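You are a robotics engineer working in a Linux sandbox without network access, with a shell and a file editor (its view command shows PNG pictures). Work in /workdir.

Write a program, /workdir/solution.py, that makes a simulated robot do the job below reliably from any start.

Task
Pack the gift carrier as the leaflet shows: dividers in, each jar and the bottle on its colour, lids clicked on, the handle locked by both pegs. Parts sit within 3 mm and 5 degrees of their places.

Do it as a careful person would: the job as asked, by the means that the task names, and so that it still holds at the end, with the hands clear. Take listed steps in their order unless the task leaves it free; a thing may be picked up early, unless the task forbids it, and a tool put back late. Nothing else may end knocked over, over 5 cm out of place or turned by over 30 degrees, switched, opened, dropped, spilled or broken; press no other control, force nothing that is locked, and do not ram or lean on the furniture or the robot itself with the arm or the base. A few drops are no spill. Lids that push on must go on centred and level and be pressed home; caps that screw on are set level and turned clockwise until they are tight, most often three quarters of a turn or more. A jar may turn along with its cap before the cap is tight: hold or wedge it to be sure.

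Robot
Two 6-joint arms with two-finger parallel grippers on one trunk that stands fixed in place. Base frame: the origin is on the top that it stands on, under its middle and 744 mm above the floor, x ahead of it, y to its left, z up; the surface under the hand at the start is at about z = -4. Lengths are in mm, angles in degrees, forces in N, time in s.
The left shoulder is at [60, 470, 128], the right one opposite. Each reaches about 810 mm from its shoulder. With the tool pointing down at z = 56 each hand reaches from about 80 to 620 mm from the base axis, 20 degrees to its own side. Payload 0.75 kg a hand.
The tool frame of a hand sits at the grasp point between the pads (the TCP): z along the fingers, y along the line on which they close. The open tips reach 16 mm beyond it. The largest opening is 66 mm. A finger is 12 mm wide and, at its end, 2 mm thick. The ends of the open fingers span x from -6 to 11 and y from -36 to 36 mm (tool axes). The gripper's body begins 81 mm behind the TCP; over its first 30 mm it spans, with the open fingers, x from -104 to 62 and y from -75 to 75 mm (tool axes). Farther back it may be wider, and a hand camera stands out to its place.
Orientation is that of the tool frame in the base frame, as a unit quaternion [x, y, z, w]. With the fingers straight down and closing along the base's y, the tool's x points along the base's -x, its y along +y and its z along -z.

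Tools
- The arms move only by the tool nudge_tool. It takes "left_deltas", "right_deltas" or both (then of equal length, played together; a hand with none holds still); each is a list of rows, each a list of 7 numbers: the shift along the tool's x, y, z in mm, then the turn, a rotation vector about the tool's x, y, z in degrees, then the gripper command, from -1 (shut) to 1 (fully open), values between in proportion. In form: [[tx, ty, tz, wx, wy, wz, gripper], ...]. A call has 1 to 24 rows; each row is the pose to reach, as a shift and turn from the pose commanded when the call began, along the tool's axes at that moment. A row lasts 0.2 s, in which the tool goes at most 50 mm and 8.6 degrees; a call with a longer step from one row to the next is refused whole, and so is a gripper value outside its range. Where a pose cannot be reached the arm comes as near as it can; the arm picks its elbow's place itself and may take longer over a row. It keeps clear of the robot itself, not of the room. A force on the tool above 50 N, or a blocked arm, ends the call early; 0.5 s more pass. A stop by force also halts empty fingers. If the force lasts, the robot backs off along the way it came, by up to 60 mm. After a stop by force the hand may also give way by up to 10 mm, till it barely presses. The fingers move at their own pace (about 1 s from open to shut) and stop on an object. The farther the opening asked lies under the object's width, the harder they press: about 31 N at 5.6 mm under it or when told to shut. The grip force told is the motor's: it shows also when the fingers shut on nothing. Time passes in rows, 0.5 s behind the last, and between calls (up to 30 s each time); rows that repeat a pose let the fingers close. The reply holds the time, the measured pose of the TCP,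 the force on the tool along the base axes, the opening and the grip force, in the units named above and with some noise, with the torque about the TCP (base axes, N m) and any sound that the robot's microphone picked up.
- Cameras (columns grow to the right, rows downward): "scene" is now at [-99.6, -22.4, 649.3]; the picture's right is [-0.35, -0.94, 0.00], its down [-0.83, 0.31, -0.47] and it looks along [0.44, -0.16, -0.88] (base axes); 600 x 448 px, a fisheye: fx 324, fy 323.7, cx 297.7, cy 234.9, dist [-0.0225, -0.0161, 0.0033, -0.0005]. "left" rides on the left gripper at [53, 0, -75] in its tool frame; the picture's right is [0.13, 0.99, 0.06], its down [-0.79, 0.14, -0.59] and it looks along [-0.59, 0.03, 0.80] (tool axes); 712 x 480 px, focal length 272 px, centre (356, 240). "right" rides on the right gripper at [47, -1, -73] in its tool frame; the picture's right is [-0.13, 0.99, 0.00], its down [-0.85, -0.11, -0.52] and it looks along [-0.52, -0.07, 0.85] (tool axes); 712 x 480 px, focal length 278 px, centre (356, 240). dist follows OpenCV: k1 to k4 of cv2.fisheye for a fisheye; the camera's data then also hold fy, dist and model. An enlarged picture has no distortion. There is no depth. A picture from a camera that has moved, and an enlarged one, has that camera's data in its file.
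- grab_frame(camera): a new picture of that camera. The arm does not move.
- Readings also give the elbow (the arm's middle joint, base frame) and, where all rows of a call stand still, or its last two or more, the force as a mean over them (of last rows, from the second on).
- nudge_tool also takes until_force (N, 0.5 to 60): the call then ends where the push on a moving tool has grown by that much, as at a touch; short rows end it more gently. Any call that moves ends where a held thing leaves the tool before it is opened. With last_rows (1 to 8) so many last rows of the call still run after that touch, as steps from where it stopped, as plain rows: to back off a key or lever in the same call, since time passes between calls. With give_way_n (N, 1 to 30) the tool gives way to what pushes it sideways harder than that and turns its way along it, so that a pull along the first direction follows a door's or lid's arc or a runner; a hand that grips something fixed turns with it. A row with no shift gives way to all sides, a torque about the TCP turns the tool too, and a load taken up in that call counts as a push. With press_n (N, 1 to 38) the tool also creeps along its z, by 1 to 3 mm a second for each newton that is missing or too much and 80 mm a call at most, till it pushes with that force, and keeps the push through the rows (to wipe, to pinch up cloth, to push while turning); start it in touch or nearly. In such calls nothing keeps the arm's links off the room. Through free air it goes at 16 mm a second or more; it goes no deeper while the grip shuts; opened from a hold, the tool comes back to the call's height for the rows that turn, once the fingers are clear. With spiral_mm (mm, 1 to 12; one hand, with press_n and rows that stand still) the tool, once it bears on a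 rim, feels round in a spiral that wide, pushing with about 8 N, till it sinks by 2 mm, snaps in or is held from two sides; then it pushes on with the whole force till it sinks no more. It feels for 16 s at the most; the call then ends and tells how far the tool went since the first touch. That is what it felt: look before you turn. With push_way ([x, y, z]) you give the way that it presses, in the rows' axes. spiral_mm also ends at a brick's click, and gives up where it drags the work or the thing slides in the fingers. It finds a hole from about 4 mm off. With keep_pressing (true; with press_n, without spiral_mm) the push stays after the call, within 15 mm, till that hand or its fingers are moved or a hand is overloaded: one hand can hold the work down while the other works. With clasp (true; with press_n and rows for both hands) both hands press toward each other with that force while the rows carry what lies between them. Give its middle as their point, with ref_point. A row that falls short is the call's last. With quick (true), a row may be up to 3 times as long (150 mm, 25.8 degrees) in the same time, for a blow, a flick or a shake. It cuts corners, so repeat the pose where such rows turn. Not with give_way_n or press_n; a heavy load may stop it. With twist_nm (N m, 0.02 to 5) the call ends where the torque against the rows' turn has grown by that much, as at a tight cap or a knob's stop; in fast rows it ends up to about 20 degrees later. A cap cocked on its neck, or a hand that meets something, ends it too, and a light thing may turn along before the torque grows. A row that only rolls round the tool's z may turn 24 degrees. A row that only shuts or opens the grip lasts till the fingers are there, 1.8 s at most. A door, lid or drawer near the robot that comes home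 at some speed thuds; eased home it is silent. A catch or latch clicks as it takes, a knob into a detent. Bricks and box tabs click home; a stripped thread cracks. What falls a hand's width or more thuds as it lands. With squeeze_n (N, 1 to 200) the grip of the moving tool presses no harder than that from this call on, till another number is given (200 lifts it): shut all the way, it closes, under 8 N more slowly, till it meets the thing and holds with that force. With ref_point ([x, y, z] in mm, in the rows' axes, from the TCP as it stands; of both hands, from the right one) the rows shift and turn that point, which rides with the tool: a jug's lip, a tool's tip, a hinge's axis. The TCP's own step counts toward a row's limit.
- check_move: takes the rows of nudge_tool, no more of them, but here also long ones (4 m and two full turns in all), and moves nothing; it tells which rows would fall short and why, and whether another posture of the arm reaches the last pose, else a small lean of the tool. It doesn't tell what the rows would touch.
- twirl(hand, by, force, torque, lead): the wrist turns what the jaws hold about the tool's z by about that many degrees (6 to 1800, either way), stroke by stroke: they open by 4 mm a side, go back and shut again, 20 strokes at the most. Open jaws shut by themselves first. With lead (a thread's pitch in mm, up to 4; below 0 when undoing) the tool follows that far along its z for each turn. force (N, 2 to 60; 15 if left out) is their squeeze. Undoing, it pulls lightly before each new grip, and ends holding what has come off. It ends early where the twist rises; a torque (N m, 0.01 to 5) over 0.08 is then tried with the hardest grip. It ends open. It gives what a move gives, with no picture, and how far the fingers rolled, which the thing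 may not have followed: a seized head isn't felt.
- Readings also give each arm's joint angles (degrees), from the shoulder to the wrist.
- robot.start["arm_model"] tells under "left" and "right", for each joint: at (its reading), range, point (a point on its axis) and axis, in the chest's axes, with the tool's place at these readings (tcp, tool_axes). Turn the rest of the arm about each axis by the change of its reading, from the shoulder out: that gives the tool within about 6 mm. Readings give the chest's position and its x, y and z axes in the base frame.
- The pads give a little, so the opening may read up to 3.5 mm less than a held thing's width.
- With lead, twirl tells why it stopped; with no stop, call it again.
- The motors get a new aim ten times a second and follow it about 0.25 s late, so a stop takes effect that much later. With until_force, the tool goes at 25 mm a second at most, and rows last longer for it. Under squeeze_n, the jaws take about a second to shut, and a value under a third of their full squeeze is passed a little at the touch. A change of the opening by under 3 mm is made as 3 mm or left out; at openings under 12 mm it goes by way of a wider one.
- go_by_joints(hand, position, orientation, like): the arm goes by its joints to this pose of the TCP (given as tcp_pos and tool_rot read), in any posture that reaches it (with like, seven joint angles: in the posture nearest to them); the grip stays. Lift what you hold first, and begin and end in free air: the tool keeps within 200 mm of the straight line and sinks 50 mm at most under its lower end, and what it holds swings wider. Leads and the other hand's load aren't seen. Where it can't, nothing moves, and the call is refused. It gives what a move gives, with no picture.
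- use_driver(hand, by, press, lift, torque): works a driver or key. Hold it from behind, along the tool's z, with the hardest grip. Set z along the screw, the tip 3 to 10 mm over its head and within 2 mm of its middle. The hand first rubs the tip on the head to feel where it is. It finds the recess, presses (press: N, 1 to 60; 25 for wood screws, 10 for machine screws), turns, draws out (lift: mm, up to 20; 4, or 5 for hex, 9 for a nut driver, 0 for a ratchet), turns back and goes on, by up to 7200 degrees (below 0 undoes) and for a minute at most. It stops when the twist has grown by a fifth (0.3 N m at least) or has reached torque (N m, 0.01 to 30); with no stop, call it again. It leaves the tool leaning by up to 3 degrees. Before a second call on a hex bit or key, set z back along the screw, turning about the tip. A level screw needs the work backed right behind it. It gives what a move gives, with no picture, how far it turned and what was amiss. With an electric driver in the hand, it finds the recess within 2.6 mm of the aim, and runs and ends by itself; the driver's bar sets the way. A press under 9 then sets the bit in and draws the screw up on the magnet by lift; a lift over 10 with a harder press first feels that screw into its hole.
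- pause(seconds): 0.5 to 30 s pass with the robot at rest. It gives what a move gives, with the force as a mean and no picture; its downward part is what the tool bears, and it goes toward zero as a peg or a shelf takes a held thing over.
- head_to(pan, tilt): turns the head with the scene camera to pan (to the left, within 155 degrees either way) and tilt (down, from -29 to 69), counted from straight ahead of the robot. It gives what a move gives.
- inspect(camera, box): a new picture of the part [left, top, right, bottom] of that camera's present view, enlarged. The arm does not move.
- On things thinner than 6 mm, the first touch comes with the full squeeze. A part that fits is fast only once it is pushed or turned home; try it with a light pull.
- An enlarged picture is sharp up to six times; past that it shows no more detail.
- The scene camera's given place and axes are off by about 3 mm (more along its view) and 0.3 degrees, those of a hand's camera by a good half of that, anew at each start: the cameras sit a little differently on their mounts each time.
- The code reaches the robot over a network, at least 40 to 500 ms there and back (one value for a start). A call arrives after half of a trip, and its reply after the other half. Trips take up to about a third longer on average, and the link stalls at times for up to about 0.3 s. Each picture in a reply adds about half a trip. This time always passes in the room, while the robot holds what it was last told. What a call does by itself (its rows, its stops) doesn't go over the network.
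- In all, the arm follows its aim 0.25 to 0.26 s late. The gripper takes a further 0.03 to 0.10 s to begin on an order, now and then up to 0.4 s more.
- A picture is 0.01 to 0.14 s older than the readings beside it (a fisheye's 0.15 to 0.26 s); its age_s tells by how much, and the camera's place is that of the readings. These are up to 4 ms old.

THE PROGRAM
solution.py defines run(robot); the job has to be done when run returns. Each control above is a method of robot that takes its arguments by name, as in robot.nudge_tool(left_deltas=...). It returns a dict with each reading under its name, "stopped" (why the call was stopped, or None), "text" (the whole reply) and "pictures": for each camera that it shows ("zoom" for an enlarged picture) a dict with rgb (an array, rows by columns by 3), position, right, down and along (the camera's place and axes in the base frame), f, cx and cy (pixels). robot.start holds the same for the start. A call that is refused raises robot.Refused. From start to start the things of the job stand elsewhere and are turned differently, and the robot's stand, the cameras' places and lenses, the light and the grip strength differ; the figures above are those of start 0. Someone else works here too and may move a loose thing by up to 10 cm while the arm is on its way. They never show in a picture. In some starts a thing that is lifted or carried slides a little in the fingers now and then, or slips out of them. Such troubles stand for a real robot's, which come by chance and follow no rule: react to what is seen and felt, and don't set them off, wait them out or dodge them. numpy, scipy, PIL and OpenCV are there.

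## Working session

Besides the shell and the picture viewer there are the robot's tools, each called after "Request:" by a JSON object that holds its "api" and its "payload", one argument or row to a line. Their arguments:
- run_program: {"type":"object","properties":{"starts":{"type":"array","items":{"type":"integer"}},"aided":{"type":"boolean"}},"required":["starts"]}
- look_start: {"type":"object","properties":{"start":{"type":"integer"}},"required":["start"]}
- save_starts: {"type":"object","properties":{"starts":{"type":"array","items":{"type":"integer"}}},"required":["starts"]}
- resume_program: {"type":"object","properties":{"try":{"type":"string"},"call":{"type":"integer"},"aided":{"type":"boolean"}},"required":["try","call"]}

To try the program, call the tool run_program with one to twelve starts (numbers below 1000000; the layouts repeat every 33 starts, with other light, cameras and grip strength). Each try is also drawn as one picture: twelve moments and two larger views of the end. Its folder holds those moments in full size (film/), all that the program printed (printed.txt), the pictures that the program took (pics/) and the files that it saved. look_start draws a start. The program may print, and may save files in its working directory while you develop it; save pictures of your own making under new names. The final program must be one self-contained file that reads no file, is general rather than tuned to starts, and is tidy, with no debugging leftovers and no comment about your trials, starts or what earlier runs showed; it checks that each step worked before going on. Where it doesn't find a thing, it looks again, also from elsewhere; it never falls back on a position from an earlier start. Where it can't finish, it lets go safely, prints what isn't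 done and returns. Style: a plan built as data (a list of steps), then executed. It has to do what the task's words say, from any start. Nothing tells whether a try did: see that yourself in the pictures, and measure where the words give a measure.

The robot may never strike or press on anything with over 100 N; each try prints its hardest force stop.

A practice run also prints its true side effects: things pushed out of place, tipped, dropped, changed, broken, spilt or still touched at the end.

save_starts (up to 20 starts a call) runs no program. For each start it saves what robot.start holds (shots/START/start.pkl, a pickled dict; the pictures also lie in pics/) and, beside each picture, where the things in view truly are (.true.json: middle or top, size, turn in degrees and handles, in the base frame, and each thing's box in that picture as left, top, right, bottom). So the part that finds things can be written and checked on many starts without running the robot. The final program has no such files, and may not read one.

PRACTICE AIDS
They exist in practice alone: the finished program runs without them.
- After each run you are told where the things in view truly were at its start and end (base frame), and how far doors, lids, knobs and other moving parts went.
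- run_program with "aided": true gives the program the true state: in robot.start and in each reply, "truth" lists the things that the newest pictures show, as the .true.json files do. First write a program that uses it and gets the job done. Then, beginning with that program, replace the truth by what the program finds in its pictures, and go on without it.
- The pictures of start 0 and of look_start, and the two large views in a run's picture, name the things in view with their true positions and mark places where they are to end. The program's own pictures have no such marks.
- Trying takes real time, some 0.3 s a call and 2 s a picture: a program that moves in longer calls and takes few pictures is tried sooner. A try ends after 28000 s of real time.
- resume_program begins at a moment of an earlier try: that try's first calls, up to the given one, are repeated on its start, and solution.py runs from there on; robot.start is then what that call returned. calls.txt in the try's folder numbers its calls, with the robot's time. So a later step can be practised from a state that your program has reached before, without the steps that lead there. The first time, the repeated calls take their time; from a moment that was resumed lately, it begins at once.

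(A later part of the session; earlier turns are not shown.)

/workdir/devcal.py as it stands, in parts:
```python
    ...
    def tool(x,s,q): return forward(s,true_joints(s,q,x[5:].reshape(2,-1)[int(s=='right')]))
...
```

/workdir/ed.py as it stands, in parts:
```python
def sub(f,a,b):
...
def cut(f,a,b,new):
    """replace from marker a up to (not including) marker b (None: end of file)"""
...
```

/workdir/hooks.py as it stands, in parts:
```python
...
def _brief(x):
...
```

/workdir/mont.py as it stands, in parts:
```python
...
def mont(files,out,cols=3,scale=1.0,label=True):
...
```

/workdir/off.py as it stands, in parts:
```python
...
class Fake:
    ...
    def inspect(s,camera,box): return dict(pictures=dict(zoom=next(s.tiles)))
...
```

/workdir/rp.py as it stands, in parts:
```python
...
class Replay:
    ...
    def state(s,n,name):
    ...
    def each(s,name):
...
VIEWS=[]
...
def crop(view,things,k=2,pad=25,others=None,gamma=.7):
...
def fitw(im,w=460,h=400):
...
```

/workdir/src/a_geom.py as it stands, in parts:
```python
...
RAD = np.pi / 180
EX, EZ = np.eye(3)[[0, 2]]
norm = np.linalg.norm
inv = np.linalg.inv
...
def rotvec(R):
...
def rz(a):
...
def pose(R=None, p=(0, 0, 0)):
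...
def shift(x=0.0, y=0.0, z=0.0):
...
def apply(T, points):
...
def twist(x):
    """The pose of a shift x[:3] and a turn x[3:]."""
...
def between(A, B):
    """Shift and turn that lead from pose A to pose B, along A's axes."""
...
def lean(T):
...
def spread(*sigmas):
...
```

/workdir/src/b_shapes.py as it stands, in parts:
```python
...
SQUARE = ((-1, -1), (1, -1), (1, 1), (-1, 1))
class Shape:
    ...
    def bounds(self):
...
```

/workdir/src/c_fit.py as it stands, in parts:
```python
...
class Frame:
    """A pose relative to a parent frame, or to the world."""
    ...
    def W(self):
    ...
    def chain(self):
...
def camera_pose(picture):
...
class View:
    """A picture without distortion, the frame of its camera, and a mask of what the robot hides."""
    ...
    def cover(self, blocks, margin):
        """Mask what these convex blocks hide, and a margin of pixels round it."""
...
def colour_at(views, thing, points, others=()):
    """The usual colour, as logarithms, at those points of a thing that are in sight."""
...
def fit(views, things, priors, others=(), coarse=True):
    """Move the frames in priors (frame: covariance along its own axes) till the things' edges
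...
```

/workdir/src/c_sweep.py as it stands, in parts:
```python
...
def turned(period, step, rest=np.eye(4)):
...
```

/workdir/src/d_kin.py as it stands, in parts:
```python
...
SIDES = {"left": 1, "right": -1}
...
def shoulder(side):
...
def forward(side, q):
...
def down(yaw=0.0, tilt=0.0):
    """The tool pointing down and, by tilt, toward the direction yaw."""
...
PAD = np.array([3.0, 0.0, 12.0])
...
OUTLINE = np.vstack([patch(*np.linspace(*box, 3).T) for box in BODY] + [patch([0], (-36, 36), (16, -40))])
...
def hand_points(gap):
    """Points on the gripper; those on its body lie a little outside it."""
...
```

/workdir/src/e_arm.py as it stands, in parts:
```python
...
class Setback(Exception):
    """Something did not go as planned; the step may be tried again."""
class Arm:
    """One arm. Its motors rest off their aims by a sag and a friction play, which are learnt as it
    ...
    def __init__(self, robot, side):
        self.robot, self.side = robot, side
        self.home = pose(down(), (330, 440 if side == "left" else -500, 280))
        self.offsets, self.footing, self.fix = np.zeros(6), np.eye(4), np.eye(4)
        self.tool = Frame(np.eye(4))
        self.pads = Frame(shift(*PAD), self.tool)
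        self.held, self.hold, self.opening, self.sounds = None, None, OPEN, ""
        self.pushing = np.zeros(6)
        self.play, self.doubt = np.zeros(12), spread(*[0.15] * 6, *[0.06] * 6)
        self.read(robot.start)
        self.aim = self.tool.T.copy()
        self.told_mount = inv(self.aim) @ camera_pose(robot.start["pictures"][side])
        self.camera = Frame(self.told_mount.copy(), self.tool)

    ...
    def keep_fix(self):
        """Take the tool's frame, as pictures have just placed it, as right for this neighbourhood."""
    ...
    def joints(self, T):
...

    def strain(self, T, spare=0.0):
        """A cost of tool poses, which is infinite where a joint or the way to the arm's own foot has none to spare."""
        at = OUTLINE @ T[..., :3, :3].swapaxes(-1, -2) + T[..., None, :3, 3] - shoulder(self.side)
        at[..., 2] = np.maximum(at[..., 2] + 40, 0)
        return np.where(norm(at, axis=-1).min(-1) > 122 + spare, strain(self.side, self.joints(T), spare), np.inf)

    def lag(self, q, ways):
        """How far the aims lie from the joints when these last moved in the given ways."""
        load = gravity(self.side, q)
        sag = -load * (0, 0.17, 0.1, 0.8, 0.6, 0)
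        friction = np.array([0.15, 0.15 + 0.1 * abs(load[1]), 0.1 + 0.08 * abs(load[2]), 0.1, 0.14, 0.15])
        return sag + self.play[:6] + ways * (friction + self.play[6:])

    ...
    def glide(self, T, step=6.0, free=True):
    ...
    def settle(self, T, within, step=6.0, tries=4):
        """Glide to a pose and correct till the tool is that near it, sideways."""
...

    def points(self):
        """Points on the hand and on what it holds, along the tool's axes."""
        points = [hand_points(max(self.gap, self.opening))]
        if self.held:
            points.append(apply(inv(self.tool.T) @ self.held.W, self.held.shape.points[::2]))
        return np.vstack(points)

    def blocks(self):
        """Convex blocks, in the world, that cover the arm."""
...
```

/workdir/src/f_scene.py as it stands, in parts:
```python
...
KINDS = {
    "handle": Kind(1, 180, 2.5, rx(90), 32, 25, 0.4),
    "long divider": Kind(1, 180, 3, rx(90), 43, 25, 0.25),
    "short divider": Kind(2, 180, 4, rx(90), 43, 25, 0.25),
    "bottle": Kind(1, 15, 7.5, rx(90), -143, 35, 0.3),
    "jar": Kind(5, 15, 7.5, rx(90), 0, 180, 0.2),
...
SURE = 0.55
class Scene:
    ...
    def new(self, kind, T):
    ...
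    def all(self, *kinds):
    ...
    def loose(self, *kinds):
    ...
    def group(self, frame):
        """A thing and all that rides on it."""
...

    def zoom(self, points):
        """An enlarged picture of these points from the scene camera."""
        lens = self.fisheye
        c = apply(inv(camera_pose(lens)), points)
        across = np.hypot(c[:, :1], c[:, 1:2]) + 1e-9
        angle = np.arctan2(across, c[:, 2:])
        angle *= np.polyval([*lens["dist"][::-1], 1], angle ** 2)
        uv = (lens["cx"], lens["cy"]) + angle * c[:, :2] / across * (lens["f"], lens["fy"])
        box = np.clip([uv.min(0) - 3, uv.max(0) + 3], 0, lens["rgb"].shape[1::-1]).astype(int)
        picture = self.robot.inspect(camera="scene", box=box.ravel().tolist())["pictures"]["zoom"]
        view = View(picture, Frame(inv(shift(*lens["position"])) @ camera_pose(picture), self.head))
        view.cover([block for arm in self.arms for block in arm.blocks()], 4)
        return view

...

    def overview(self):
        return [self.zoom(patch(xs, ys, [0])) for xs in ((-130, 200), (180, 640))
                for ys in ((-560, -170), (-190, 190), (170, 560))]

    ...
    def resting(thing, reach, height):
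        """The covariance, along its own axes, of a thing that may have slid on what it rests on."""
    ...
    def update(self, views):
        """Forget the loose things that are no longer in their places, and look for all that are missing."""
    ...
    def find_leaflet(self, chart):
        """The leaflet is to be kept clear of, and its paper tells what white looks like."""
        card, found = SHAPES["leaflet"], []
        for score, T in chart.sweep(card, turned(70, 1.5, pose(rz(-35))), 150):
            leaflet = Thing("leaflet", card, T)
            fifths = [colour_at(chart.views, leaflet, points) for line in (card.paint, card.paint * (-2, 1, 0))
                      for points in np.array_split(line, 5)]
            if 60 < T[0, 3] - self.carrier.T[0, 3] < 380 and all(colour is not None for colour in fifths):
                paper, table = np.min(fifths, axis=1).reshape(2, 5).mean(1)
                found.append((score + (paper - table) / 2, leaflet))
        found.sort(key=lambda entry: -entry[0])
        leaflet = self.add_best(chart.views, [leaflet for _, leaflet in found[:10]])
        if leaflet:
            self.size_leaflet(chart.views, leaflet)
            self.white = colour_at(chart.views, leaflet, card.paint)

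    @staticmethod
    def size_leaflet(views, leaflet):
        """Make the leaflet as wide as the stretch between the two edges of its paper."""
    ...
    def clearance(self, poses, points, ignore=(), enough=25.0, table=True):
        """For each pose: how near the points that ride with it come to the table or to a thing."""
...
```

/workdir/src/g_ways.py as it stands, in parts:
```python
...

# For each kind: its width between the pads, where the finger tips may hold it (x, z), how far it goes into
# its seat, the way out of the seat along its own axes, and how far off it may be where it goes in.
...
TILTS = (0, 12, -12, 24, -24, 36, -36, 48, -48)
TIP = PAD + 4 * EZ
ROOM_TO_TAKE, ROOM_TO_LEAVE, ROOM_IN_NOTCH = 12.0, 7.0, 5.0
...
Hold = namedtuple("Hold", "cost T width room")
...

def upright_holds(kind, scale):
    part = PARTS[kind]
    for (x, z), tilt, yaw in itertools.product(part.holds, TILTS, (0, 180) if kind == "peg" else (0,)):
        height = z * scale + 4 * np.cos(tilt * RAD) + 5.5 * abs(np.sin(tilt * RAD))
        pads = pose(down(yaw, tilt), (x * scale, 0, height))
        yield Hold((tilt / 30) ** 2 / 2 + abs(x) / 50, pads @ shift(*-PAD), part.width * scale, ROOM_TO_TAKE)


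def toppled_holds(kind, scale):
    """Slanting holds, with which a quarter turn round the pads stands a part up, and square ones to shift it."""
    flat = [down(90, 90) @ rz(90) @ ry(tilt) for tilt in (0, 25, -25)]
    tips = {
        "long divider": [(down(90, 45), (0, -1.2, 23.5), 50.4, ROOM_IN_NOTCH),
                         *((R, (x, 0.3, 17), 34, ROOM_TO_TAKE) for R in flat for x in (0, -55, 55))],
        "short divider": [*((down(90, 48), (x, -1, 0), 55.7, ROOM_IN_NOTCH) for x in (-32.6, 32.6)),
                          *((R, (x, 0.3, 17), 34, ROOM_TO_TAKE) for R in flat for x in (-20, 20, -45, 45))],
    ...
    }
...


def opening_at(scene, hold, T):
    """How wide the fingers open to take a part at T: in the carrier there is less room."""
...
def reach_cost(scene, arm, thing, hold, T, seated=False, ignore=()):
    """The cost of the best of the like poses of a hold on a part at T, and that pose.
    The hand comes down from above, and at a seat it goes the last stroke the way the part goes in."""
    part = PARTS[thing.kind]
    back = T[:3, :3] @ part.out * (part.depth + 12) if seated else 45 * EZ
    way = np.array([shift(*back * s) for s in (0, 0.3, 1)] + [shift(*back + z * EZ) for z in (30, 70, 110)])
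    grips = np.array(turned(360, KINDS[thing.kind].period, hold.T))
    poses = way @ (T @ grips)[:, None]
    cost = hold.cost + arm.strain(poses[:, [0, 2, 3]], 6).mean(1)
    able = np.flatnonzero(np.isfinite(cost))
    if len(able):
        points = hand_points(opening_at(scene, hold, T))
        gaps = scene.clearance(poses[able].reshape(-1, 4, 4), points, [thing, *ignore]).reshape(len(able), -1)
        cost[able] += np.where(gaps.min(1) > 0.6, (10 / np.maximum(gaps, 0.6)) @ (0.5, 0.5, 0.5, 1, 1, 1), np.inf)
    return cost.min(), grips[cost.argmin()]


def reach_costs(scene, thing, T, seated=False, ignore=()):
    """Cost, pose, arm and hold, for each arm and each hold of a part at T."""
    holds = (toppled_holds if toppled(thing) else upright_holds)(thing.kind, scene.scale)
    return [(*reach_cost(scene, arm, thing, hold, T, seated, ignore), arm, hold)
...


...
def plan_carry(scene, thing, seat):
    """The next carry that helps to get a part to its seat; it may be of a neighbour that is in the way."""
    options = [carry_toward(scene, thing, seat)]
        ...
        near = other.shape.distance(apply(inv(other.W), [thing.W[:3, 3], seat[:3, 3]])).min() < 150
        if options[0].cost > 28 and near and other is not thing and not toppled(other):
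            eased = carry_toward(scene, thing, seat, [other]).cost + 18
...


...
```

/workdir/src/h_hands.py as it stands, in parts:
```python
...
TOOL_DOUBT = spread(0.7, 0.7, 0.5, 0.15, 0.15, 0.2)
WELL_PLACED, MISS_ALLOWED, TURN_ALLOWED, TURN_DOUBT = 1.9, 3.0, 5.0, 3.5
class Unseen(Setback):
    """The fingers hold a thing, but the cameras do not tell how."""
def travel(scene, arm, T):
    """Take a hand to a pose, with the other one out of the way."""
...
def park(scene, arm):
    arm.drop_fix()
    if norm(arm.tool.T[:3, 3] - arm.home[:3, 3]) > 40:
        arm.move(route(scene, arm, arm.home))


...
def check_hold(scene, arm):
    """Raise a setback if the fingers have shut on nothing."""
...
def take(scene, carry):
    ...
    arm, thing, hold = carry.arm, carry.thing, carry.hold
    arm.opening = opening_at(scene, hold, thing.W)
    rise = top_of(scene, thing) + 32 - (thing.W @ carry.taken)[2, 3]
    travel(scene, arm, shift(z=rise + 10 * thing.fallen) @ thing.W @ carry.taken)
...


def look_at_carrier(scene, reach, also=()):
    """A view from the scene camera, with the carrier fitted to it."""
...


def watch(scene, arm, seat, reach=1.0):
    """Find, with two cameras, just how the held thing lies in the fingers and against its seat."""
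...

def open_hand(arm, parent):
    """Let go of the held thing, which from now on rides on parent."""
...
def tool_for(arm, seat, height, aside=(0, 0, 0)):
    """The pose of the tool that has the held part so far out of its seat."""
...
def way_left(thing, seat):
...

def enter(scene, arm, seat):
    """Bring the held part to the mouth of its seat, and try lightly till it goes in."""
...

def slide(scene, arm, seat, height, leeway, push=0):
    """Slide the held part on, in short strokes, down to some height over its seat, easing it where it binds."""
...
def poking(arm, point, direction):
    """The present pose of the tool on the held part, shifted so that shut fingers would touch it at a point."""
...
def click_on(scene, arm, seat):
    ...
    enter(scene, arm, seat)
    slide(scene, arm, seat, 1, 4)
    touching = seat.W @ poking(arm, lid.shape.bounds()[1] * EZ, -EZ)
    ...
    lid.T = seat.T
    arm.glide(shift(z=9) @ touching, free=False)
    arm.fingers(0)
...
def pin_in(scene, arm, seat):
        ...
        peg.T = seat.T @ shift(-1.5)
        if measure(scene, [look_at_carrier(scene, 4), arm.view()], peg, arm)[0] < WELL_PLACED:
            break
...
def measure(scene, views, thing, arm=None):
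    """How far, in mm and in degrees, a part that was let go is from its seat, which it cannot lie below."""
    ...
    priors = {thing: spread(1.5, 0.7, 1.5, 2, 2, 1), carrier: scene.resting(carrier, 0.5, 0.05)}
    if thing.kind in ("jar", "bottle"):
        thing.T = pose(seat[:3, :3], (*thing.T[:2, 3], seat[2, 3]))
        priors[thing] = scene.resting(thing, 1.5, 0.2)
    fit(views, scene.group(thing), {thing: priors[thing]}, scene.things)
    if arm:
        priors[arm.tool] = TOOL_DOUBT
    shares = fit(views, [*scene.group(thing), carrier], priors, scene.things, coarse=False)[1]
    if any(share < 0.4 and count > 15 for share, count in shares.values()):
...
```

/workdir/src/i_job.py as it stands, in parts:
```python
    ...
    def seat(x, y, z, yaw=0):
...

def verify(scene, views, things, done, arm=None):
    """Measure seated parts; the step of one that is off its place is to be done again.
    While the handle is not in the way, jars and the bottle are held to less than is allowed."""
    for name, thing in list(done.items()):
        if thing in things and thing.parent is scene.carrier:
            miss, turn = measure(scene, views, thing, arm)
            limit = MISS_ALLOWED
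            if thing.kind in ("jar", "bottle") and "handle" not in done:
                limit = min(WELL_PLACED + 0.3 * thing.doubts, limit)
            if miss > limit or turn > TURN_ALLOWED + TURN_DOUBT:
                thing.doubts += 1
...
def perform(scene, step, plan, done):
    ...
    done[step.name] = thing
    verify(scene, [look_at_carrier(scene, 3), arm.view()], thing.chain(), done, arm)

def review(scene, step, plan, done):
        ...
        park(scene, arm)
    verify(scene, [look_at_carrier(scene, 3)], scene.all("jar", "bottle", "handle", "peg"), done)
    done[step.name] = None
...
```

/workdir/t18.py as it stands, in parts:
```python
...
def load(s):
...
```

```bash
cd /workdir && for x in "18 jar.5.is.3.6" "12 jar.1.is.3.2" "11 jar.4.is.2.8"; do set -- $x; n=$(grep -E "SETBACK $2" runs/020_start$1/log.txt | awk '{print $1}'); echo "== $1 $n"; python3 lg.py 020_start$1 $((n-23)) $n 'fit|>' 110 | sed -E 's/ gap.*push/ push/; s/ gap.*//; s/ pads.*//'; done; python3 - <<'E'
import json,glob,numpy as np,collections
D=collections.defaultdict(list)
for s in range(20):
    seen={}
    for f in glob.glob(f'/workdir/shots/{s}/**/*.true.json',recursive=True):
        j=json.load(open(f));j=j if isinstance(j,list) else j.get('things',j)
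        for t in j:
            if 'centre' in t: seen[tuple(t['centre'])]=t['name'].split()[-1]
    for c,k in seen.items(): D[k].append(round(np.hypot(c[0]-60,abs(c[1])-470)))
for k,v in D.items(): print(k,sorted(v)[:12])
E
```

```text
== 18 629
606 mv 30 [291.0 -7.6 101.6] miss [-2.6 .2 0] [0 .1 .4]
608 rel [-.2 3.9 25.3 4.8 -.6 .1]
609 mv 4 [291.0 -7.6 90.3] miss [.5 .2 -2.2] [.2 -.1 .1]
610 mv 1 [291.0 -7.6 90.3] miss [.3 .1 -.6] [0 0 -.2]
611 mv 5 [291.0 -7.6 81.3] miss [-.1 .3 .6] [.1 0 -.1]
613 rel [0 -.4 5.8 -1.2 .2 -.1]
614 mv 2 [291.2 -7.4 77.4] miss [1.8 .5 1.2] [.1 -.5 .3]
615 mv 2 [293.1 -7.0 78.6] miss [.4 -.2 -.1] [-.2 -.1 .2]
616 fingers 52.4 52.8
617 mv 4 [292.4 -8.1 97.8] miss [2.2 -.6 .5] [0 -.3 0]
618 fingers 0 0
619 mv 2 [292.4 -8.1 93.8] miss [.8 .3 .1] [.3 -.1 -.1]
620 mv 3 [292.4 -8.1 88.8] miss [.2 0 1.4] [0 -.1 .3] push [0 0 -5.0]
621 mv 3 [292.4 -8.1 88.8] miss [.2 .2 .8] [.1 -.1 .2] push [0 0 -12.0]
622 mv 3 [292.4 -8.1 88.8] miss [.1 .1 .8] [.1 -.1 .3] push [0 0 -19.0]
623 mv 3 [292.4 -8.1 88.8] miss [-.4 -.1 0] [.1 .1 .1] push [0 0 -26.0]
624 TEXT heard: snap
624 mv 3 [292.4 -8.1 88.8] miss [-.2 -.1 -.7] [.1 .1 .1] push [0 0 -32.0]
625 mv 2 [292.2 -8.2 88.1] miss [.9 -.1 .7] [.2 0 .2]
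626 mv 4 [293.1 -8.3 106.9] miss [.3 -.7 -.4] [-.2 -.2 .1]
627 fingers 40.0 40.0
629 MEASURED jar 3.6 0 [.26 -3.61 -.36] [-.04 0 0] seat [61,-30]
629 SETBACK jar 5 is 3.6 mm and 0 degrees off its place
== 12 388
365 mv 5 [132.5 -184.5 48.4] miss [.4 -.8 -1.7] [-.1 -.1 -.2]
366 mv 14 [271.5 -70.2 109.4] miss [-1.4 -4.0 -2.2] [-.6 .4 -.1]
368 rel [-4.4 1.4 22.6 .1 1.8 .1]
369 mv 3 [271.9 -70.1 99.9] miss [0 1.2 .5] [.3 -.1 0]
370 mv 1 [271.9 -70.1 99.9] miss [0 .2 .7] [0 0 -.1]
371 mv 5 [271.9 -70.1 90.9] miss [.5 1.1 .9] [.3 -.2 0]
373 rel [-.1 0 6.9 .2 -.1 0]
374 mv 2 [272.3 -68.8 85.5] miss [.9 1.0 .7] [.3 0 .1]
375 mv 2 [273.2 -67.9 86.2] miss [.4 .3 -.5] [.1 -.2 -.1]
376 fingers 55.5 56.0
377 mv 4 [272.4 -68.5 106.9] miss [.3 2.0 -1.2] [.4 -.3 .1]
378 fingers 0 0
379 mv 1 [272.4 -68.5 102.9] miss [.7 2.3 .7] [.3 -.3 .1]
380 mv 1 [272.4 -68.5 102.9] miss [.5 .6 -.3] [.2 -.2 .1]
381 mv 3 [272.4 -68.5 97.9] miss [.9 0 1.1] [.2 -.2 -.1] push [0 0 -5.0]
382 mv 3 [272.4 -68.5 97.9] miss [.8 -.3 .7] [.1 -.3 -.1] push [0 0 -12.0]
383 TEXT heard: snap
383 mv 3 [272.4 -68.5 97.9] miss [.5 -.6 -.4] [-.1 -.4 -.1] push [0 0 -19.0]
384 mv 2 [272.9 -69.1 97.5] miss [.1 .2 .3] [.1 -.1 .1]
385 mv 3 [273.0 -68.9 113.9] miss [.1 -.4 -.3] [.3 -.2 0]
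386 fingers 40.0 40.0
388 MEASURED jar 3.2 0 [2.25 -2.31 .17] [.02 .04 0] seat [-65,32]
388 SETBACK jar 1 is 3.2 mm and 0 degrees off its place
== 11 438
416 rel [-.5 3.3 22.9 .8 .5 .3]
417 mv 4 [300.8 11.4 81.9] miss [.6 -.1 1.1] [.1 .1 -.4]
418 mv 1 [300.8 11.4 81.9] miss [.7 -.6 -2.4] [0 0 .1]
419 mv 1 [300.8 11.4 81.9] miss [1.0 -1.1 -.4] [-.2 0 -.2]
420 mv 1 [300.8 11.4 81.9] miss [.9 -.6 .5] [-.1 -.1 -.2]
421 mv 5 [300.8 11.4 72.9] miss [.7 -.4 -.9] [-.1 .1 -.3]
423 rel [.3 -.4 3.5 0 -.1 -.2]
424 mv 1 [301.1 11.3 69.1] miss [.5 .7 .1] [.1 0 -.3]
425 mv 2 [301.5 11.9 69.1] miss [.1 0 .8] [0 0 0]
426 fingers 49.2 49.3
427 mv 4 [301.5 11.4 88.2] miss [.6 .2 .7] [.1 -.1 -.2]
428 fingers 0 0
429 mv 2 [301.5 11.4 84.2] miss [.8 .3 .5] [-.1 0 -.2]
430 mv 3 [301.5 11.4 79.2] miss [.3 .4 1.1] [.2 -.1 .3] push [0 0 -5.0]
431 mv 3 [301.5 11.4 79.2] miss [-.2 -.1 1.0] [0 .1 .2] push [0 0 -12.0]
432 mv 3 [301.5 11.4 79.2] miss [-.1 -.3 .7] [0 .1 .2] push [0 0 -19.0]
433 TEXT heard: snap
433 mv 3 [301.5 11.4 79.2] miss [-.6 -.3 -.4] [0 .1 .2] push [0 0 -26.0]
434 mv 2 [300.9 11.1 78.8] miss [.4 -.1 .3] [.1 -.1 0]
435 mv 3 [301.3 11.0 95.2] miss [.4 0 -.6] [.3 -.1 0]
436 fingers 40.0 40.0
438 MEASURED jar 2.8 0 [2.24 -1.66 .07] [.02 .02 0] seat [-56,-28]
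438 SETBACK jar 4 is 2.8 mm and 0 degrees off its place
carrier [439, 446, 447, 453, 459, 469, 475, 478, 478, 479, 488, 491]
divider [190, 194, 195, 201, 205, 212, 215, 225, 233, 239, 239, 246]
jar [156, 171, 185, 192, 192, 202, 220, 224, 244, 246, 250, 252]
bottle [142, 188, 269, 296, 301, 314, 327, 339, 355, 366, 366, 410]
handle [374, 397, 417, 419, 431, 440, 451, 457, 463, 464, 465, 474]
peg [131, 133, 146, 157, 167, 169, 169, 180, 193, 223, 224, 227]
lid [128, 136, 140, 142, 145, 149, 153, 154, 168, 176, 183, 186]
```

```bash
cd /workdir && for x in "12 short.divider.2.is 19" "15 short.divider.1.is 19" "7 the.short.divider.does 50"; do set -- $x; n=$(grep -E "SETBACK $2" runs/020_start$1/log.txt | awk '{print $1}'); echo "== $1 $n"; python3 lg.py 020_start$1 $((n-$3)) $n 'fit|>' 110 | sed -E 's/ gap.*push/ push/; s/ gap.*//; s/ fix.*//' | head -22; done; n=$(grep -E "SETBACK the short divider does" runs/020_start18/log.txt | awk '{print $1}'); python3 lg.py 020_start18 $((n-105)) $((n+12)) 'fit|mv|watch|fingers' 150 | sed -E 's/ fix.*//'
```

```text
== 12 138
119 mv 6 [82.0 176.6 66.9] miss [.7 .1 -1.6] [.4 -.2 .4]
120 mv 21 [260.2 23.2 93.9] miss [-1.3 2.5 -4.2] [.3 -.1 .2]
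122 rel [2.4 -.7 42.2 1.1 -2.1 .2] pads [-.8 .5 1.0 -1.1 -2.0 -.3]
123 mv 2 [260.2 23.4 85.9] miss [.2 .2 2.2] [-.2 .1 0]
124 mv 1 [260.2 23.4 85.9] miss [.6 -1.3 1.9] [-.7 -.1 -.1]
125 mv 1 [260.2 23.4 85.9] miss [.6 -1.3 1.9] [-.7 -.1 -.1]
126 mv 1 [260.2 23.4 85.9] miss [.9 -.2 -.5] [-.2 -.2 .1]
127 mv 5 [260.2 23.4 76.9] miss [-.3 -.6 -.7] [-.1 0 .1]
129 rel [.3 1.4 30.0 .3 0 -.1] pads [-.8 .5 1.0 -1.2 -1.9 -.2]
130 mv 4 [260.4 23.5 66.3] miss [-1.5 -.1 -1.4] [0 .2 -.3]
131 mv 3 [260.4 23.5 56.2] miss [-1.5 .5 -3.6] [.4 .2 0]
132 mv 3 [260.4 23.5 46.2] miss [-1.1 -.1 -1.6] [.3 .1 0]
133 mv 2 [260.4 23.5 45.2] miss [-1.1 -.1 -.6] [.4 .1 -.1] push [0 0 -4.0]
134 mv 2 [259.3 23.3 44.7] miss [.1 0 0] [-.1 0 0]
135 fingers 15.6 15.2
136 mv 6 [259.4 23.3 76.1] miss [-.7 .1 -3.5] [.2 .3 -.1]
138 MEASURED short divider 4.7 1.3 [1.00 4.54 .46] [-1.22 -.46 -.04] seat [32,0]
138 SETBACK short divider 2 is 4.7 mm and 1.3 degrees off its place
== 15 102
83 mv 5 [325.4 281.2 66.0] miss [.7 -.6 -.3] [-.1 -.3 -.2]
84 mv 19 [244.7 -9.2 88.9] miss [-1.4 1.0 .1] [.1 .1 .1]
86 rel [2.1 -.7 46.5 .4 -.1 .1] pads [-.1 -.1 -.6 .4 -.1 -.1]
87 mv 4 [244.8 -9.3 79.4] miss [.2 -.8 0] [-.4 .1 -.1]
88 mv 1 [244.8 -9.3 79.4] miss [.7 -.3 -.1] [.2 0 -.1]
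89 mv 1 [244.8 -9.3 79.4] miss [.8 -.2 1.3] [-.2 -.1 .1]
90 mv 1 [244.8 -9.3 79.4] miss [0 .5 -1.0] [-.1 0 -.1]
91 mv 5 [244.8 -9.3 70.4] miss [.5 0 .4] [.1 -.1 .1]
93 rel [.9 -.4 28.8 0 -.7 0] pads [.5 -.1 -1.3 .5 .7 -.1]
94 mv 4 [245.4 -9.3 61.5] miss [-.3 .1 .3] [.2 .1 -.3]
95 mv 4 [245.4 -9.2 51.7] miss [-.3 .4 -1.4] [0 -.1 0]
96 mv 3 [245.4 -9.2 41.9] miss [-.5 .1 1.9] [0 -.2 -.1]
97 mv 2 [245.4 -9.2 40.9] miss [-.4 -.5 2.6] [-.2 -.1 -.1] push [0 0 -4.0]
98 mv 2 [245.0 -9.7 43.5] miss [0 0 -.1] [0 .1 0]
99 fingers 15.0 15.0
100 mv 6 [246.4 -9.6 75.5] miss [1.0 -.1 1.4] [.1 -.1 -.1]
102 MEASURED short divider 3.1 1.9 [-.96 .63 2.86] [.99 1.57 -.12] seat [-30,0]
102 SETBACK short divider 1 is 3.1 mm and 1.9 degrees off its place
== 7 135
85 fingers 0 6.8
86 mv 5 [234.7 330.9 55.8] miss [-1.3 -.8 -1.2] [-.2 .2 -.3]
88 mv 39 [232.7 -26.7 75.8] miss [-.7 -1.2 .6] [-.1 -.1 .1]
90 rel [-1.0 2.1 45.5 1.2 -1.5 -.7] pads [2.1 -.5 -1.8 -.9 -1.6 .4]
91 mv 5 [230.7 -27.3 64.5] miss [-1.3 1.3 -3.2] [.5 .1 -.2]
92 mv 2 [230.7 -27.3 64.5] miss [-.5 -.4 1.6] [-.2 0 .1]
93 mv 1 [230.7 -27.3 64.5] miss [.1 -.2 .6] [0 -.1 .1]
94 mv 5 [230.7 -27.3 55.5] miss [.6 -.5 3.2] [-.3 -.3 0]
96 rel [1.7 1.1 28.4 .4 -1.8 0] pads [.8 -.4 -2.9 -.8 -3.5 .4]
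97 mv 3 [231.9 -27.3 69.4] miss [.3 .6 .8] [0 .1 .2]
98 mv 3 [231.8 -27.3 63.4] miss [0 .9 .9] [.1 .1 .3]
99 mv 1 [231.8 -27.3 63.4] miss [.2 0 .4] [0 .1 .2]
100 mv 5 [231.8 -27.3 54.4] miss [.1 -.3 .6] [-.2 0 -.1]
102 rel [-1.2 1.3 25.3 .7 .2 -.1] pads [1.6 0 -2.0 -1.1 -3.3 .2]
103 mv 3 [230.8 -27.0 46.9] miss [.4 -1.1 1.9] [-.3 -.3 -.1]
104 mv 4 [230.8 -27.0 38.3] miss [.5 -.9 3.2] [-.5 -.2 -.2]
105 mv 4 [230.8 -27.0 29.8] miss [-.6 -1.5 8.8] [-.9 -.5 .4]
106 mv 2 [230.8 -27.0 43.6] miss [-.1 0 -1.2] [0 0 -.1]
108 rel [-2.3 -.5 20.8 -.6 7.3 0] pads [2.3 -.7 -6.2 -.2 4.1 .1]
109 mv 3 [231.8 -27.5 45.0] miss [.2 .1 .4] [-.1 -.5 -.3]
110 mv 4 [231.8 -27.5 35.7] miss [0 -.6 5.3] [-.5 -.2 0]
111 mv 5 [231.7 -27.5 26.4] miss [-.1 -1.2 13.4] [-1.1 -.5 .5]
115 >slot_in left
118 rel [6.2 .9 42.9 1.6 4.1 -.3] pads [7.1 -.6 2.8 1.6 -4.5 -.3]
125 rel [-.7 1.3 34.2 .3 3.6 -.1] pads [8.3 -.4 .9 1.6 -7.9 -.1]
133 rel [-3.6 .5 33.4 .7 4.3 -.1] pads [6.3 -.2 1.4 2.2 -11.7 .1]
141 rel [-3.1 .7 33.2 -.4 3.6 .1] pads [4.7 -.3 1.4 1.6 -15.1 .1]
147 rel [-2.3 .5 34.2 -.3 2.2 .2] pads [3.8 -.3 -.3 1.2 -16.8 0]
153 rel [-1.4 -.1 34.8 -.3 1.0 0] pads [3.2 -.3 -4.3 .7 -17.5 .1]
161 rel [-.7 -.6 33.0 -.7 2.8 .2] pads [3.7 -.1 -4.9 -.2 -20.0 0]
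168 rel [1.2 1.3 32.1 .6 1.2 0] pads [5.2 -.3 -5.0 .2 -21.0 -.1]
175 rel [-.6 1.3 33.5 0 3.0 -.1] pads [5.1 -.3 -5.5 .1 -23.7 -.1]
181 rel [-2.2 1.3 31.7 .1 4.1 .3] pads [3.6 -.2 -3.6 .1 -27.6 -.2]
189 rel [.1 .2 30.0 0 2.4 .4] pads [3.7 -.2 -2.0 0 -29.8 -.3]
197 rel [-2.0 -.6 30.7 -.2 4.8 -.1] pads [3.0 -.2 -1.9 -.2 -34.5 -.1]
203 rel [.2 -.3 27.7 -.3 5.2 .1] pads [3.7 -.1 -1.1 -.5 -39.7 -.1]
211 rel [-.6 .6 33.4 1.0 1.1 -.2] pads [3.5 -.2 -.6 .3 -40.8 .1]
219 rel [.9 1.0 34.7 0 .1 -.2] pads [4.4 -.2 -.9 0 -40.6 0]
220 SETBACK the short divider does not go in
220 >recover
230 scene carrier@[262,-66,-3] leaflet@[491,-194,-3] handle@[441,102,-4] bottle@[327,-462,-4] jar@[279,-308,-3]h35 jar@[373,-352,-3]h51 jar@[417,-255,-3]h
230 >put_aside left
230 >set_down left
231 TEXT stopped in row 19 (left hand): the held thing left the tool; the commanded pose is now the measured one
231 SETBACK the left arm was stopped: stopped in row 19 (left hand): the held thing left the tool; the commanded pose is now the measured one
231 >recover
```

```bash
cd /workdir && cat > t41.py <<'E'
from rp import *
R=Replay('020_start18');ims=[]
for n,a in R.each('watch'):
    if not 115<n<170: continue
    dev.watch(*a);sc,arm,seat=a[:3];th=arm.held
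    tr=[t for j in(n+1,n+2) for t in R.R[j][2].get('truth') or []];c=[t for t in tr if t['name']=='gift carrier'][0];d=max([t for t in tr if t['name']=='short divider'],key=lambda t:t['centre'][2])
    mid=apply(th.W,[th.shape.bounds().mean(0)])[0]-apply(sc.carrier.W,[sc.carrier.shape.bounds().mean(0)])[0]
    print(n,mid,np.array(d['centre'])-c['centre'],d['tilt'],round(lean(th.W),1),d['yaw'],c['yaw'])
    if len(ims)<4: ims+=[fitw(crop(v,[th,sc.carrier],3,20),620,360) for v in VIEWS[-2:]]
mont(ims,'tmp/m.png',2,1)
E
python3 t41.py; python3 lg.py 020_start18 104 116 'zzz' 150
```

```text
116 [-3.41 30.52 47.88] [  2.00  31.00  50.00] 0 4.4 173.0 -97.0
123 [  3.43  28.87  39.14] [ 11.00  29.00  39.00] 1 3.6 173.0 -97.0
131 [  6.23  29.39  38.33] [ 12.00  29.00  38.00] 2 4.4 173.0 -97.0
139 [  5.84  28.97  38.16] [ 10.00  29.00  38.00] 2 3.7 173.0 -97.0
145 [  5.51  29.22  39.16] [  9.00  29.00  38.00] 2 2.3 173.0 -97.0
151 [  5.06  29.86  39.74] [  8.00  30.00  37.00] 3 1.0 173.0 -97.0
159 [  3.88  30.42  37.90] [  7.00  30.00  34.00] 5 2.9 173.0 -97.0
166 [  2.33  29.10  37.12] [  7.00  29.00  34.00] 6 1.4 173.0 -97.0
104 mv 6 [225.2 -93.5 74.3] miss [.4 -.7 -1.1] [-.1 -.2 -.4] gap 15.2
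105 fit [105] carrier .86/223 | carrier[0 0 0 0 0 0]
106 >measure short divider@[259,-97,8] right
106 fit [105,106] short divider .89/84 | short divider[-.2 -1.0 .6 -2.1 .1 0]
106 fit [105,106] short divider .89/84 carrier .84/421 | short divider[.1 -.3 0 -.1 0 0] carrier[0 0 0 0 0 0] tool[.1 .3 -.1 0 0 0]
106 MEASURED short divider 1.6 2.3 [.27 -.31 1.60] [-2.31 .34 0] seat [-30,0]
106 >perform short divider 2
106 >take left short divider@[286,142,-1] cost 7.1 tilt 12 seat q[-50,7,122,-8,42,31]
108 mv 28 [330.0 -500.0 280.0] miss [.3 -1.4 -2.6] [0 .5 -.2] gap 15.2
109 mv 21 [278.6 173.3 64.7] miss [.8 0 2.0] [-.3 -.1 0] gap 19.8
109 >locate left short divider@[286,142,-1]
110 fit [110] short divider .86/76 | short divider[-1.1 1.9 1.4 0 0 -.2] tool[0 0 1.3 0 0 0]
110 fit [110] short divider .86/76 | short divider[.1 0 .2 0 0 0] tool[0 0 .2 0 -.1 0]
111 fit [111] peg .79/67 | peg[-.1 0 0 0 0 -.8]
112 mv 2 [277.1 171.9 56.3] miss [.5 -.1 0] [-.1 0 .2] gap 19.8
113 mv 4 [277.1 171.9 35.7] miss [.1 -.6 .2] [.3 .1 .1] gap 19.8
114 fingers 0 6.8
115 mv 5 [276.5 170.8 65.3] miss [-.1 .6 -2.9] [.2 .3 -.1] gap 6.8
115 >slot_in left
116 mv 15 [235.9 -32.6 88.2] miss [-.8 .4 -1.3] [0 .2 -.2] gap 6.8
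116 >watch left
```

View /workdir/tmp/m.png

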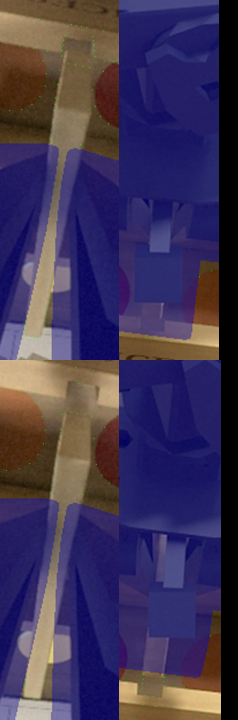

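```bash
cd /workdir && rm -rf tmp/src_v2 && cp -r src tmp/src_v2 && python3 - <<'E'
from ed import *
# 1 white
sub('f_scene.py','''            self.size_leaflet(chart.views, leaflet)
            self.white = colour_at(chart.views, leaflet, card.paint)
''','''            self.size_leaflet(chart.views, leaflet)
            paper = colour_at(chart.views, leaflet, leaflet.shape.paint)
            self.white = self.white if paper is None else paper
''')
# 2 crowding
cut('e_arm.py','    def strain(self','    def lag(','''    def strain(self, T, spare=0.0, room=122.0):
        """A cost of tool poses; it is infinite where a joint has less than spare to go,
        or where the hand has less than room from the axis of the arm's foot."""
        at = OUTLINE @ T[..., :3, :3].swapaxes(-1, -2) + T[..., None, :3, 3] - shoulder(self.side)
        at[..., 2] = np.maximum(at[..., 2] + 40, 0)
        gap = norm(at, axis=-1).min(-1)
        crowding = np.where(gap > room, (np.maximum(140 - gap, 0) / 7) ** 2, np.inf)
        return strain(self.side, self.joints(T), spare) + crowding

''')
sub('e_arm.py','self.home = pose(down(), (330,','self.home = pose(down(-55 * SIDES[side]), (330,')
sub('e_arm.py','''        self.pushing = np.zeros(6)
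''','''        self.pushing, self.tried = np.zeros(6), []
''')
sub('e_arm.py','''        self.told_mount = inv(self.aim) @ camera_pose(robot.start["pictures"][side])
''','''        self.lens = robot.start["pictures"][side]
        self.told_mount = inv(self.aim) @ camera_pose(self.lens)
''')
cut('g_ways.py','# For each kind: its width','TIP = PAD','''# For each kind: where the finger tips may hold it (x, z, turn, width between the pads), the heights over its seat
# at which it meets a narrow mouth, the way out of the seat along its own axes, and how far off it may be at a mouth.
Part = namedtuple("Part", "holds mouths out play")
PARTS = {
    "long divider": Part([(x, 18, 0, 8) for x in (0, -12, 12)], [34], EZ, 0.5),
    "short divider": Part([(x, 18, 0, 8) for x in (-20, 20, -32, 32)], [34, 16.6], EZ, 0.5),
    "jar": Part([(0, 37.5, 0, 44)], [34], EZ, 2.0),
    "bottle": Part([(0, 44, 0, 44)], [34], EZ, 2.0),
    "lid": Part([(0, 4, 0, 45)], [11.5], EZ, 0.6),
    "handle": Part([(x, 113, 0, 24) for x in (0, -30, 30)], [36], EZ, 0.6),
    "peg": Part([(-11, 3, 0, 16), (-11, 3, 180, 16), (0, 3, 90, 38.5), (0, 3, 270, 38.5)], [20.6], -EX, 0.8),
}
TILTS = (0, 12, -12, 24, -24, 33, -33, 40, -40, 48, -48)
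''')
cut('g_ways.py','def upright_holds','def toppled_holds','''def upright_holds(kind, scale):
    for (x, z, yaw, width), tilt in itertools.product(PARTS[kind].holds, TILTS):
        height = z * scale + 4 * np.cos(tilt * RAD) + 5.5 * abs(np.sin(tilt * RAD))
        pads = pose(down(yaw, tilt), (x * scale, 0, height))
        cost = (tilt / 30) ** 2 / 2 + abs(x) / 50 + yaw % 180 / 60
        yield Hold(cost, pads @ shift(*-PAD), width * scale, ROOM_TO_TAKE)


''')
cut('g_ways.py','    part = PARTS[thing.kind]\n    back','def reach_costs','''    part = PARTS[thing.kind]
    back = T[:3, :3] @ part.out * (part.mouths[0] + 12) if seated else 45 * EZ
    way = np.array([shift(*back * s / 3) for s in range(3)] + [shift(*back + z * EZ) for z in (0, 14, 30, 55, 80, 110)])
    grips = np.array(turned(360, KINDS[thing.kind].period, hold.T))
    poses = way @ (T @ grips)[:, None]
    cost = hold.cost + arm.strain(poses[:, [0, 3, 5]], 6, 110).mean(1)
    for earlier in arm.tried:
        cost += 4 * (norm((poses[:, 0] - earlier) * (100, 100, 100, 1), axis=(1, 2)) < 15)
    able = np.flatnonzero(np.isfinite(cost))
    if len(able):
        points = hand_points(opening_at(scene, hold, T))
        gaps = scene.clearance(poses[able].reshape(-1, 4, 4), points, [thing, *ignore]).reshape(len(able), -1)
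        cost[able] += np.where(gaps.min(1) > 0.6, (1 / np.maximum(gaps, 0.6)) @ (5, 4, 3, 4, 5, 6, 6, 6, 6), np.inf)
    return cost.min(), grips[cost.argmin()]


''')
sub('g_ways.py','''    """The cost of the best of the like poses of a hold on a part at T, and that pose.
''','''    """The cost of the best of the like poses of a hold on a part at T, and that pose; one tried before costs more.
''')
sub('g_ways.py','options[0].cost > 28 and near','options[0].cost > 23 and near')
sub('h_hands.py','''    arm.opening = opening_at(scene, hold, thing.W)
''','''    arm.tried.append(thing.W @ carry.taken)
    arm.opening = opening_at(scene, hold, thing.W)
''')
# 7 side view
cut('f_scene.py','    def zoom(self, points):','    def overview','''    def zoom(self, points, arm=None):
        """An enlarged picture of these points, from the scene camera or from an arm's."""
        if arm:
            name, lens, mount, told = arm.side, arm.lens, arm.camera, forward(arm.side, arm.q) @ arm.told_mount
            c = apply(inv(mount.W), points)
            uv = lens["f"] * c[:, :2] / np.maximum(c[:, 2:], 1)
        else:
            name, lens, mount, told = "scene", self.fisheye, self.head, shift(*self.fisheye["position"])
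            c = apply(inv(camera_pose(lens)), points)
            across = np.hypot(c[:, :1], c[:, 1:2]) + 1e-9
            angle = np.arctan2(across, c[:, 2:])
            angle *= np.polyval([*lens["dist"][::-1], 1], angle ** 2)
            uv = angle * c[:, :2] / across * (lens["f"], lens["fy"])
        uv = np.clip(uv + (lens["cx"], lens["cy"]), 5, np.subtract(lens["rgb"].shape[1::-1], 5)).astype(int)
        box = np.append(uv.min(0) - 4, uv.max(0) + 5).tolist()
        picture = self.robot.inspect(camera=name, box=box)["pictures"]["zoom"]
        view = View(picture, Frame(inv(told) @ camera_pose(picture), mount))
        view.cover([block for each in self.arms for block in each.blocks()[:2 if each is arm else None]], 4)
        return view

    def zoom_on(self, things, margin=0, arm=None):
        corners = np.vstack([apply(thing.W, thing.shape.corners()) for thing in things])
        return self.zoom(np.vstack([corners + (margin * x, margin * y, 0) for x, y in SQUARE]), arm)

''')
cut('h_hands.py','def look_at_carrier','def open_hand','''def look_at_carrier(scene, also=()):
    """A view from the scene camera, with the carrier fitted to it, and one from each hand.
    Those of parked hands are enlarged, and fitted to the carrier."""
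    carrier, before = scene.carrier, scene.carrier.T
    things = [*scene.group(carrier), *also]
    views = [scene.zoom_on(things)]
    if fit(views, [carrier], {carrier: scene.resting(carrier, 3.5, 0.05)}, scene.things)[1][carrier][0] < SURE:
        carrier.T = before
        raise Setback("the carrier is not where it was seen")
    for arm in scene.arms:
        if not arm.parked():
            views.append(arm.view())
            continue
        view = scene.zoom_on(things, arm=arm)
        share, count = fit([view], [carrier], {view.frame: spread(1, 1, 1, 0.3, 0.3, 0.2)}, scene.things)[1][carrier]
        if share > SURE and count > 60:
            views.append(view)
    return views


def watch(scene, arm, seat, reach=1.0):
    """Find just how the held thing lies in the fingers and against its seat.
    The farther it seems to have slid, the clearer the pictures have to show it."""
    thing, carrier = arm.held, scene.carrier
    check_hold(scene, arm)
    views = look_at_carrier(scene, [thing]) if seat.parent else [arm.view(), scene.zoom_on([thing])]
    load, before, fits = scene.group(thing), arm.pads.T, {}
    for stage, wider in enumerate((reach, reach, 2, 4)):
        if stage < 2 or max(fits) < 0.6:
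            arm.pads.T = before
            priors = {arm.pads: spread(3 * wider, 0.7 * reach, 3 * wider, 1.5 * reach, 5 * wider, reach)}
            shares = fit(views, load, priors, scene.things, coarse=stage > 0)[1]
            fits[max(shares.values())[0] - 0.025 * stage] = arm.pads.T
    if max(fits) < 0.45:
        arm.pads.T = before
        raise Unseen(f"the {thing.kind} is not to be seen in the fingers")
    arm.pads.T = fits[max(fits)]
    if seat.parent:
        priors.update({carrier: scene.resting(carrier, 1.0, 0.05), arm.tool: TOOL_DOUBT})
        if seat.parent is not carrier:
            priors[seat.parent] = scene.resting(seat.parent, 1.0, 0.1)
    fit(views, [*load, *seat.chain()[1:]], priors, scene.things, coarse=False)
    arm.keep_fix()


''')
sub('e_arm.py','''    def points(self):''','''    def parked(self):
        return norm(between(self.home, self.tool.T)) < 40

    def points(self):''')
sub('h_hands.py','    if norm(arm.tool.T[:3, 3] - arm.home[:3, 3]) > 40:','    if not arm.parked():')
cut('h_hands.py','def enter(scene','def slide','''def pass_mouth(scene, arm, seat, mouth):
    """Try lightly, again and again, till the held part gets past a height at which it may catch."""
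    thing = arm.held
    part, rng = PARTS[thing.kind], np.random.default_rng(len(arm.tried))
    for attempt in range(12):
        aside = np.cross(part.out, rng.normal(size=3)) * min(0.1 * attempt, 0.7)
        arm.settle(tool_for(arm, seat, mouth + 3, aside), part.play, 3)
        arm.glide(tool_for(arm, seat, mouth - 6, aside), 2, free=False)
        watch(scene, arm, seat, 0.5)
        if way_left(thing, seat) < mouth - 2:
            return
        arm.glide(tool_for(arm, seat, mouth + 9), 4, free=False)
        if norm(rotvec(arm.pads.T)) > 25:
            break
    raise Setback(f"the {thing.kind} does not go in")


def enter(scene, arm, seat):
    """Bring the held part to its seat and lead it in."""
    mouths = np.multiply(PARTS[arm.held.kind].mouths, scene.scale)
    travel(scene, arm, tool_for(arm, seat, mouths[0] + 12))
    watch(scene, arm, seat)
    for mouth in mouths:
        pass_mouth(scene, arm, seat, mouth)


''')
cut('h_hands.py','    slide(scene, arm, seat, 1, 4)','    arm.glide(shift(z=9) @ touching','''    jar = seat.parent
    arm.settle(tool_for(arm, seat, 3.5, between(jar.W, jar.seat.W)[:3] * (1, 1, 0)), 0.8, 2)
    touching = seat.W @ poking(arm, lid.shape.bounds()[1] * EZ, -EZ)
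    open_hand(arm, jar)
    lid.T = seat.T
''')
sub('h_hands.py','measure(scene, [look_at_carrier(scene, 4), arm.view()], peg, arm)','measure(scene, look_at_carrier(scene), peg, arm)')
sub('h_hands.py','''    if thing.kind in ("jar", "bottle"):
        thing.T = pose(seat[:3, :3], (*thing.T[:2, 3], seat[2, 3]))
        priors[thing] = scene.resting(thing, 1.5, 0.2)
''','''    if thing.kind in ("jar", "bottle"):
        thing.T = pose(seat[:3, :3], (*thing.T[:2, 3], seat[2, 3]))
        priors[thing] = scene.resting(thing, 1.5, 0.2)
    elif "divider" in thing.kind:
        thing.T = seat @ twist(between(seat, thing.T) * (0, 0, 1, 0, 1, 0))
        priors[thing] = spread(0.5, 0.5, 1.5, 1, 1, 0.4)
''')
sub('i_job.py','verify(scene, [look_at_carrier(scene, 3), arm.view()], thing.chain(), done, arm)','verify(scene, thing.chain(), done, arm)')
sub('i_job.py','verify(scene, [look_at_carrier(scene, 3)], scene.all(','verify(scene, scene.all(')
sub('i_job.py','''def verify(scene, views, things, done, arm=None):''','''def verify(scene, things, done, arm=None):''')
sub('i_job.py','''    While the handle is not in the way, jars and the bottle are held to less than is allowed."""
''','''    While the handle is not in the way, they are held to less than is allowed."""
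    views = look_at_carrier(scene)
''')
sub('i_job.py','''            limit = MISS_ALLOWED
            if thing.kind in ("jar", "bottle") and "handle" not in done:
                limit = min(WELL_PLACED + 0.3 * thing.doubts, limit)
''','''            limit = MISS_ALLOWED if "handle" in done else min(WELL_PLACED + 0.3 * thing.doubts, MISS_ALLOWED)
''')
E
python3 lint.py; grep -n "\.width\|\.depth" src/*.py | grep -v "hold.width"; cat > t42.py <<'E'
from rp import *
Arm.tried=[]
R=Replay('020_start12');n=[s[0] for s in R.snaps if s[1]=='perform'][-1];sc,step,plan,done=R.state(n,'perform');th=sc.loose('peg')[0]
t=time.time();print(dev._brief(plan_carry(sc,th,sc.carrier.W@step.seat)),time.time()-t)
sc.things=sc.things[:1]
for kind in('peg','lid','jar','bottle'):
  for r in(115,125,135,150,170,190):
    o=[]
    for a in range(0,180,15) if kind=='peg' else [0]:
        t=sc.new(kind,pose(rz(40+a),shoulder('right')*(1,1,0)+rz(40)@(r,0,sc.level)));c=min(x[0] for x in reach_costs(sc,t,t.W));o.append('%.0f'%c)
    print(kind,r,*o,end=' | ' if kind!='peg' else '\n')
  print()
R=Replay('020_start16');sc,step,plan,done=R.state(49,'perform');t=time.time();print(dev._brief(plan_carry(sc,sc.loose('long divider')[0],sc.carrier.W@step.seat)),time.time()-t)
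R=Replay('020_start10');n=[s[0] for s in R.snaps if s[1]=='perform'][-1];sc,step,plan,done=R.state(n,'perform');print(dev._brief(plan_carry(sc,sc.loose('lid')[0],done[step.on].W@step.seat)))
E
python3 t42.py
```

```text
right peg@[144, -326, -2] cost 19.1 tilt 33 [150.0, -90.0] q[66, 6, 136, -3, 70, -6] 12.82429027557373
peg 115 inf inf inf inf inf 23 14 23 inf inf 19 10
peg 125 14 inf inf inf 22 13 8 13 23 19 10 6
peg 135 7 14 inf 21 13 8 6 8 13 10 5 4
peg 150 4 5 9 9 6 5 5 5 6 4 4 4
peg 170 4 4 4 4 5 5 5 5 4 4 4 4
peg 190 4 4 4 4 4 5 5 4 4 4 4 4

lid 115 12 | lid 125 6 | lid 135 4 | lid 150 3 | lid 170 3 | lid 190 3 | 
jar 115 10 | jar 125 4 | jar 135 2 | jar 150 2 | jar 170 2 | jar 190 2 | 
bottle 115 9 | bottle 125 4 | bottle 135 2 | bottle 150 2 | bottle 170 2 | bottle 190 2 | 
left long divider@[350, 315, -7] cost 15.2 tilt 40 seat q[-3, 6, 136, -60, 48, 125] 0.4699409008026123
right lid@[190, -465, -10] cost 10.7 tilt 40 seat q[1, 9, 138, 1, 73, -1]
```

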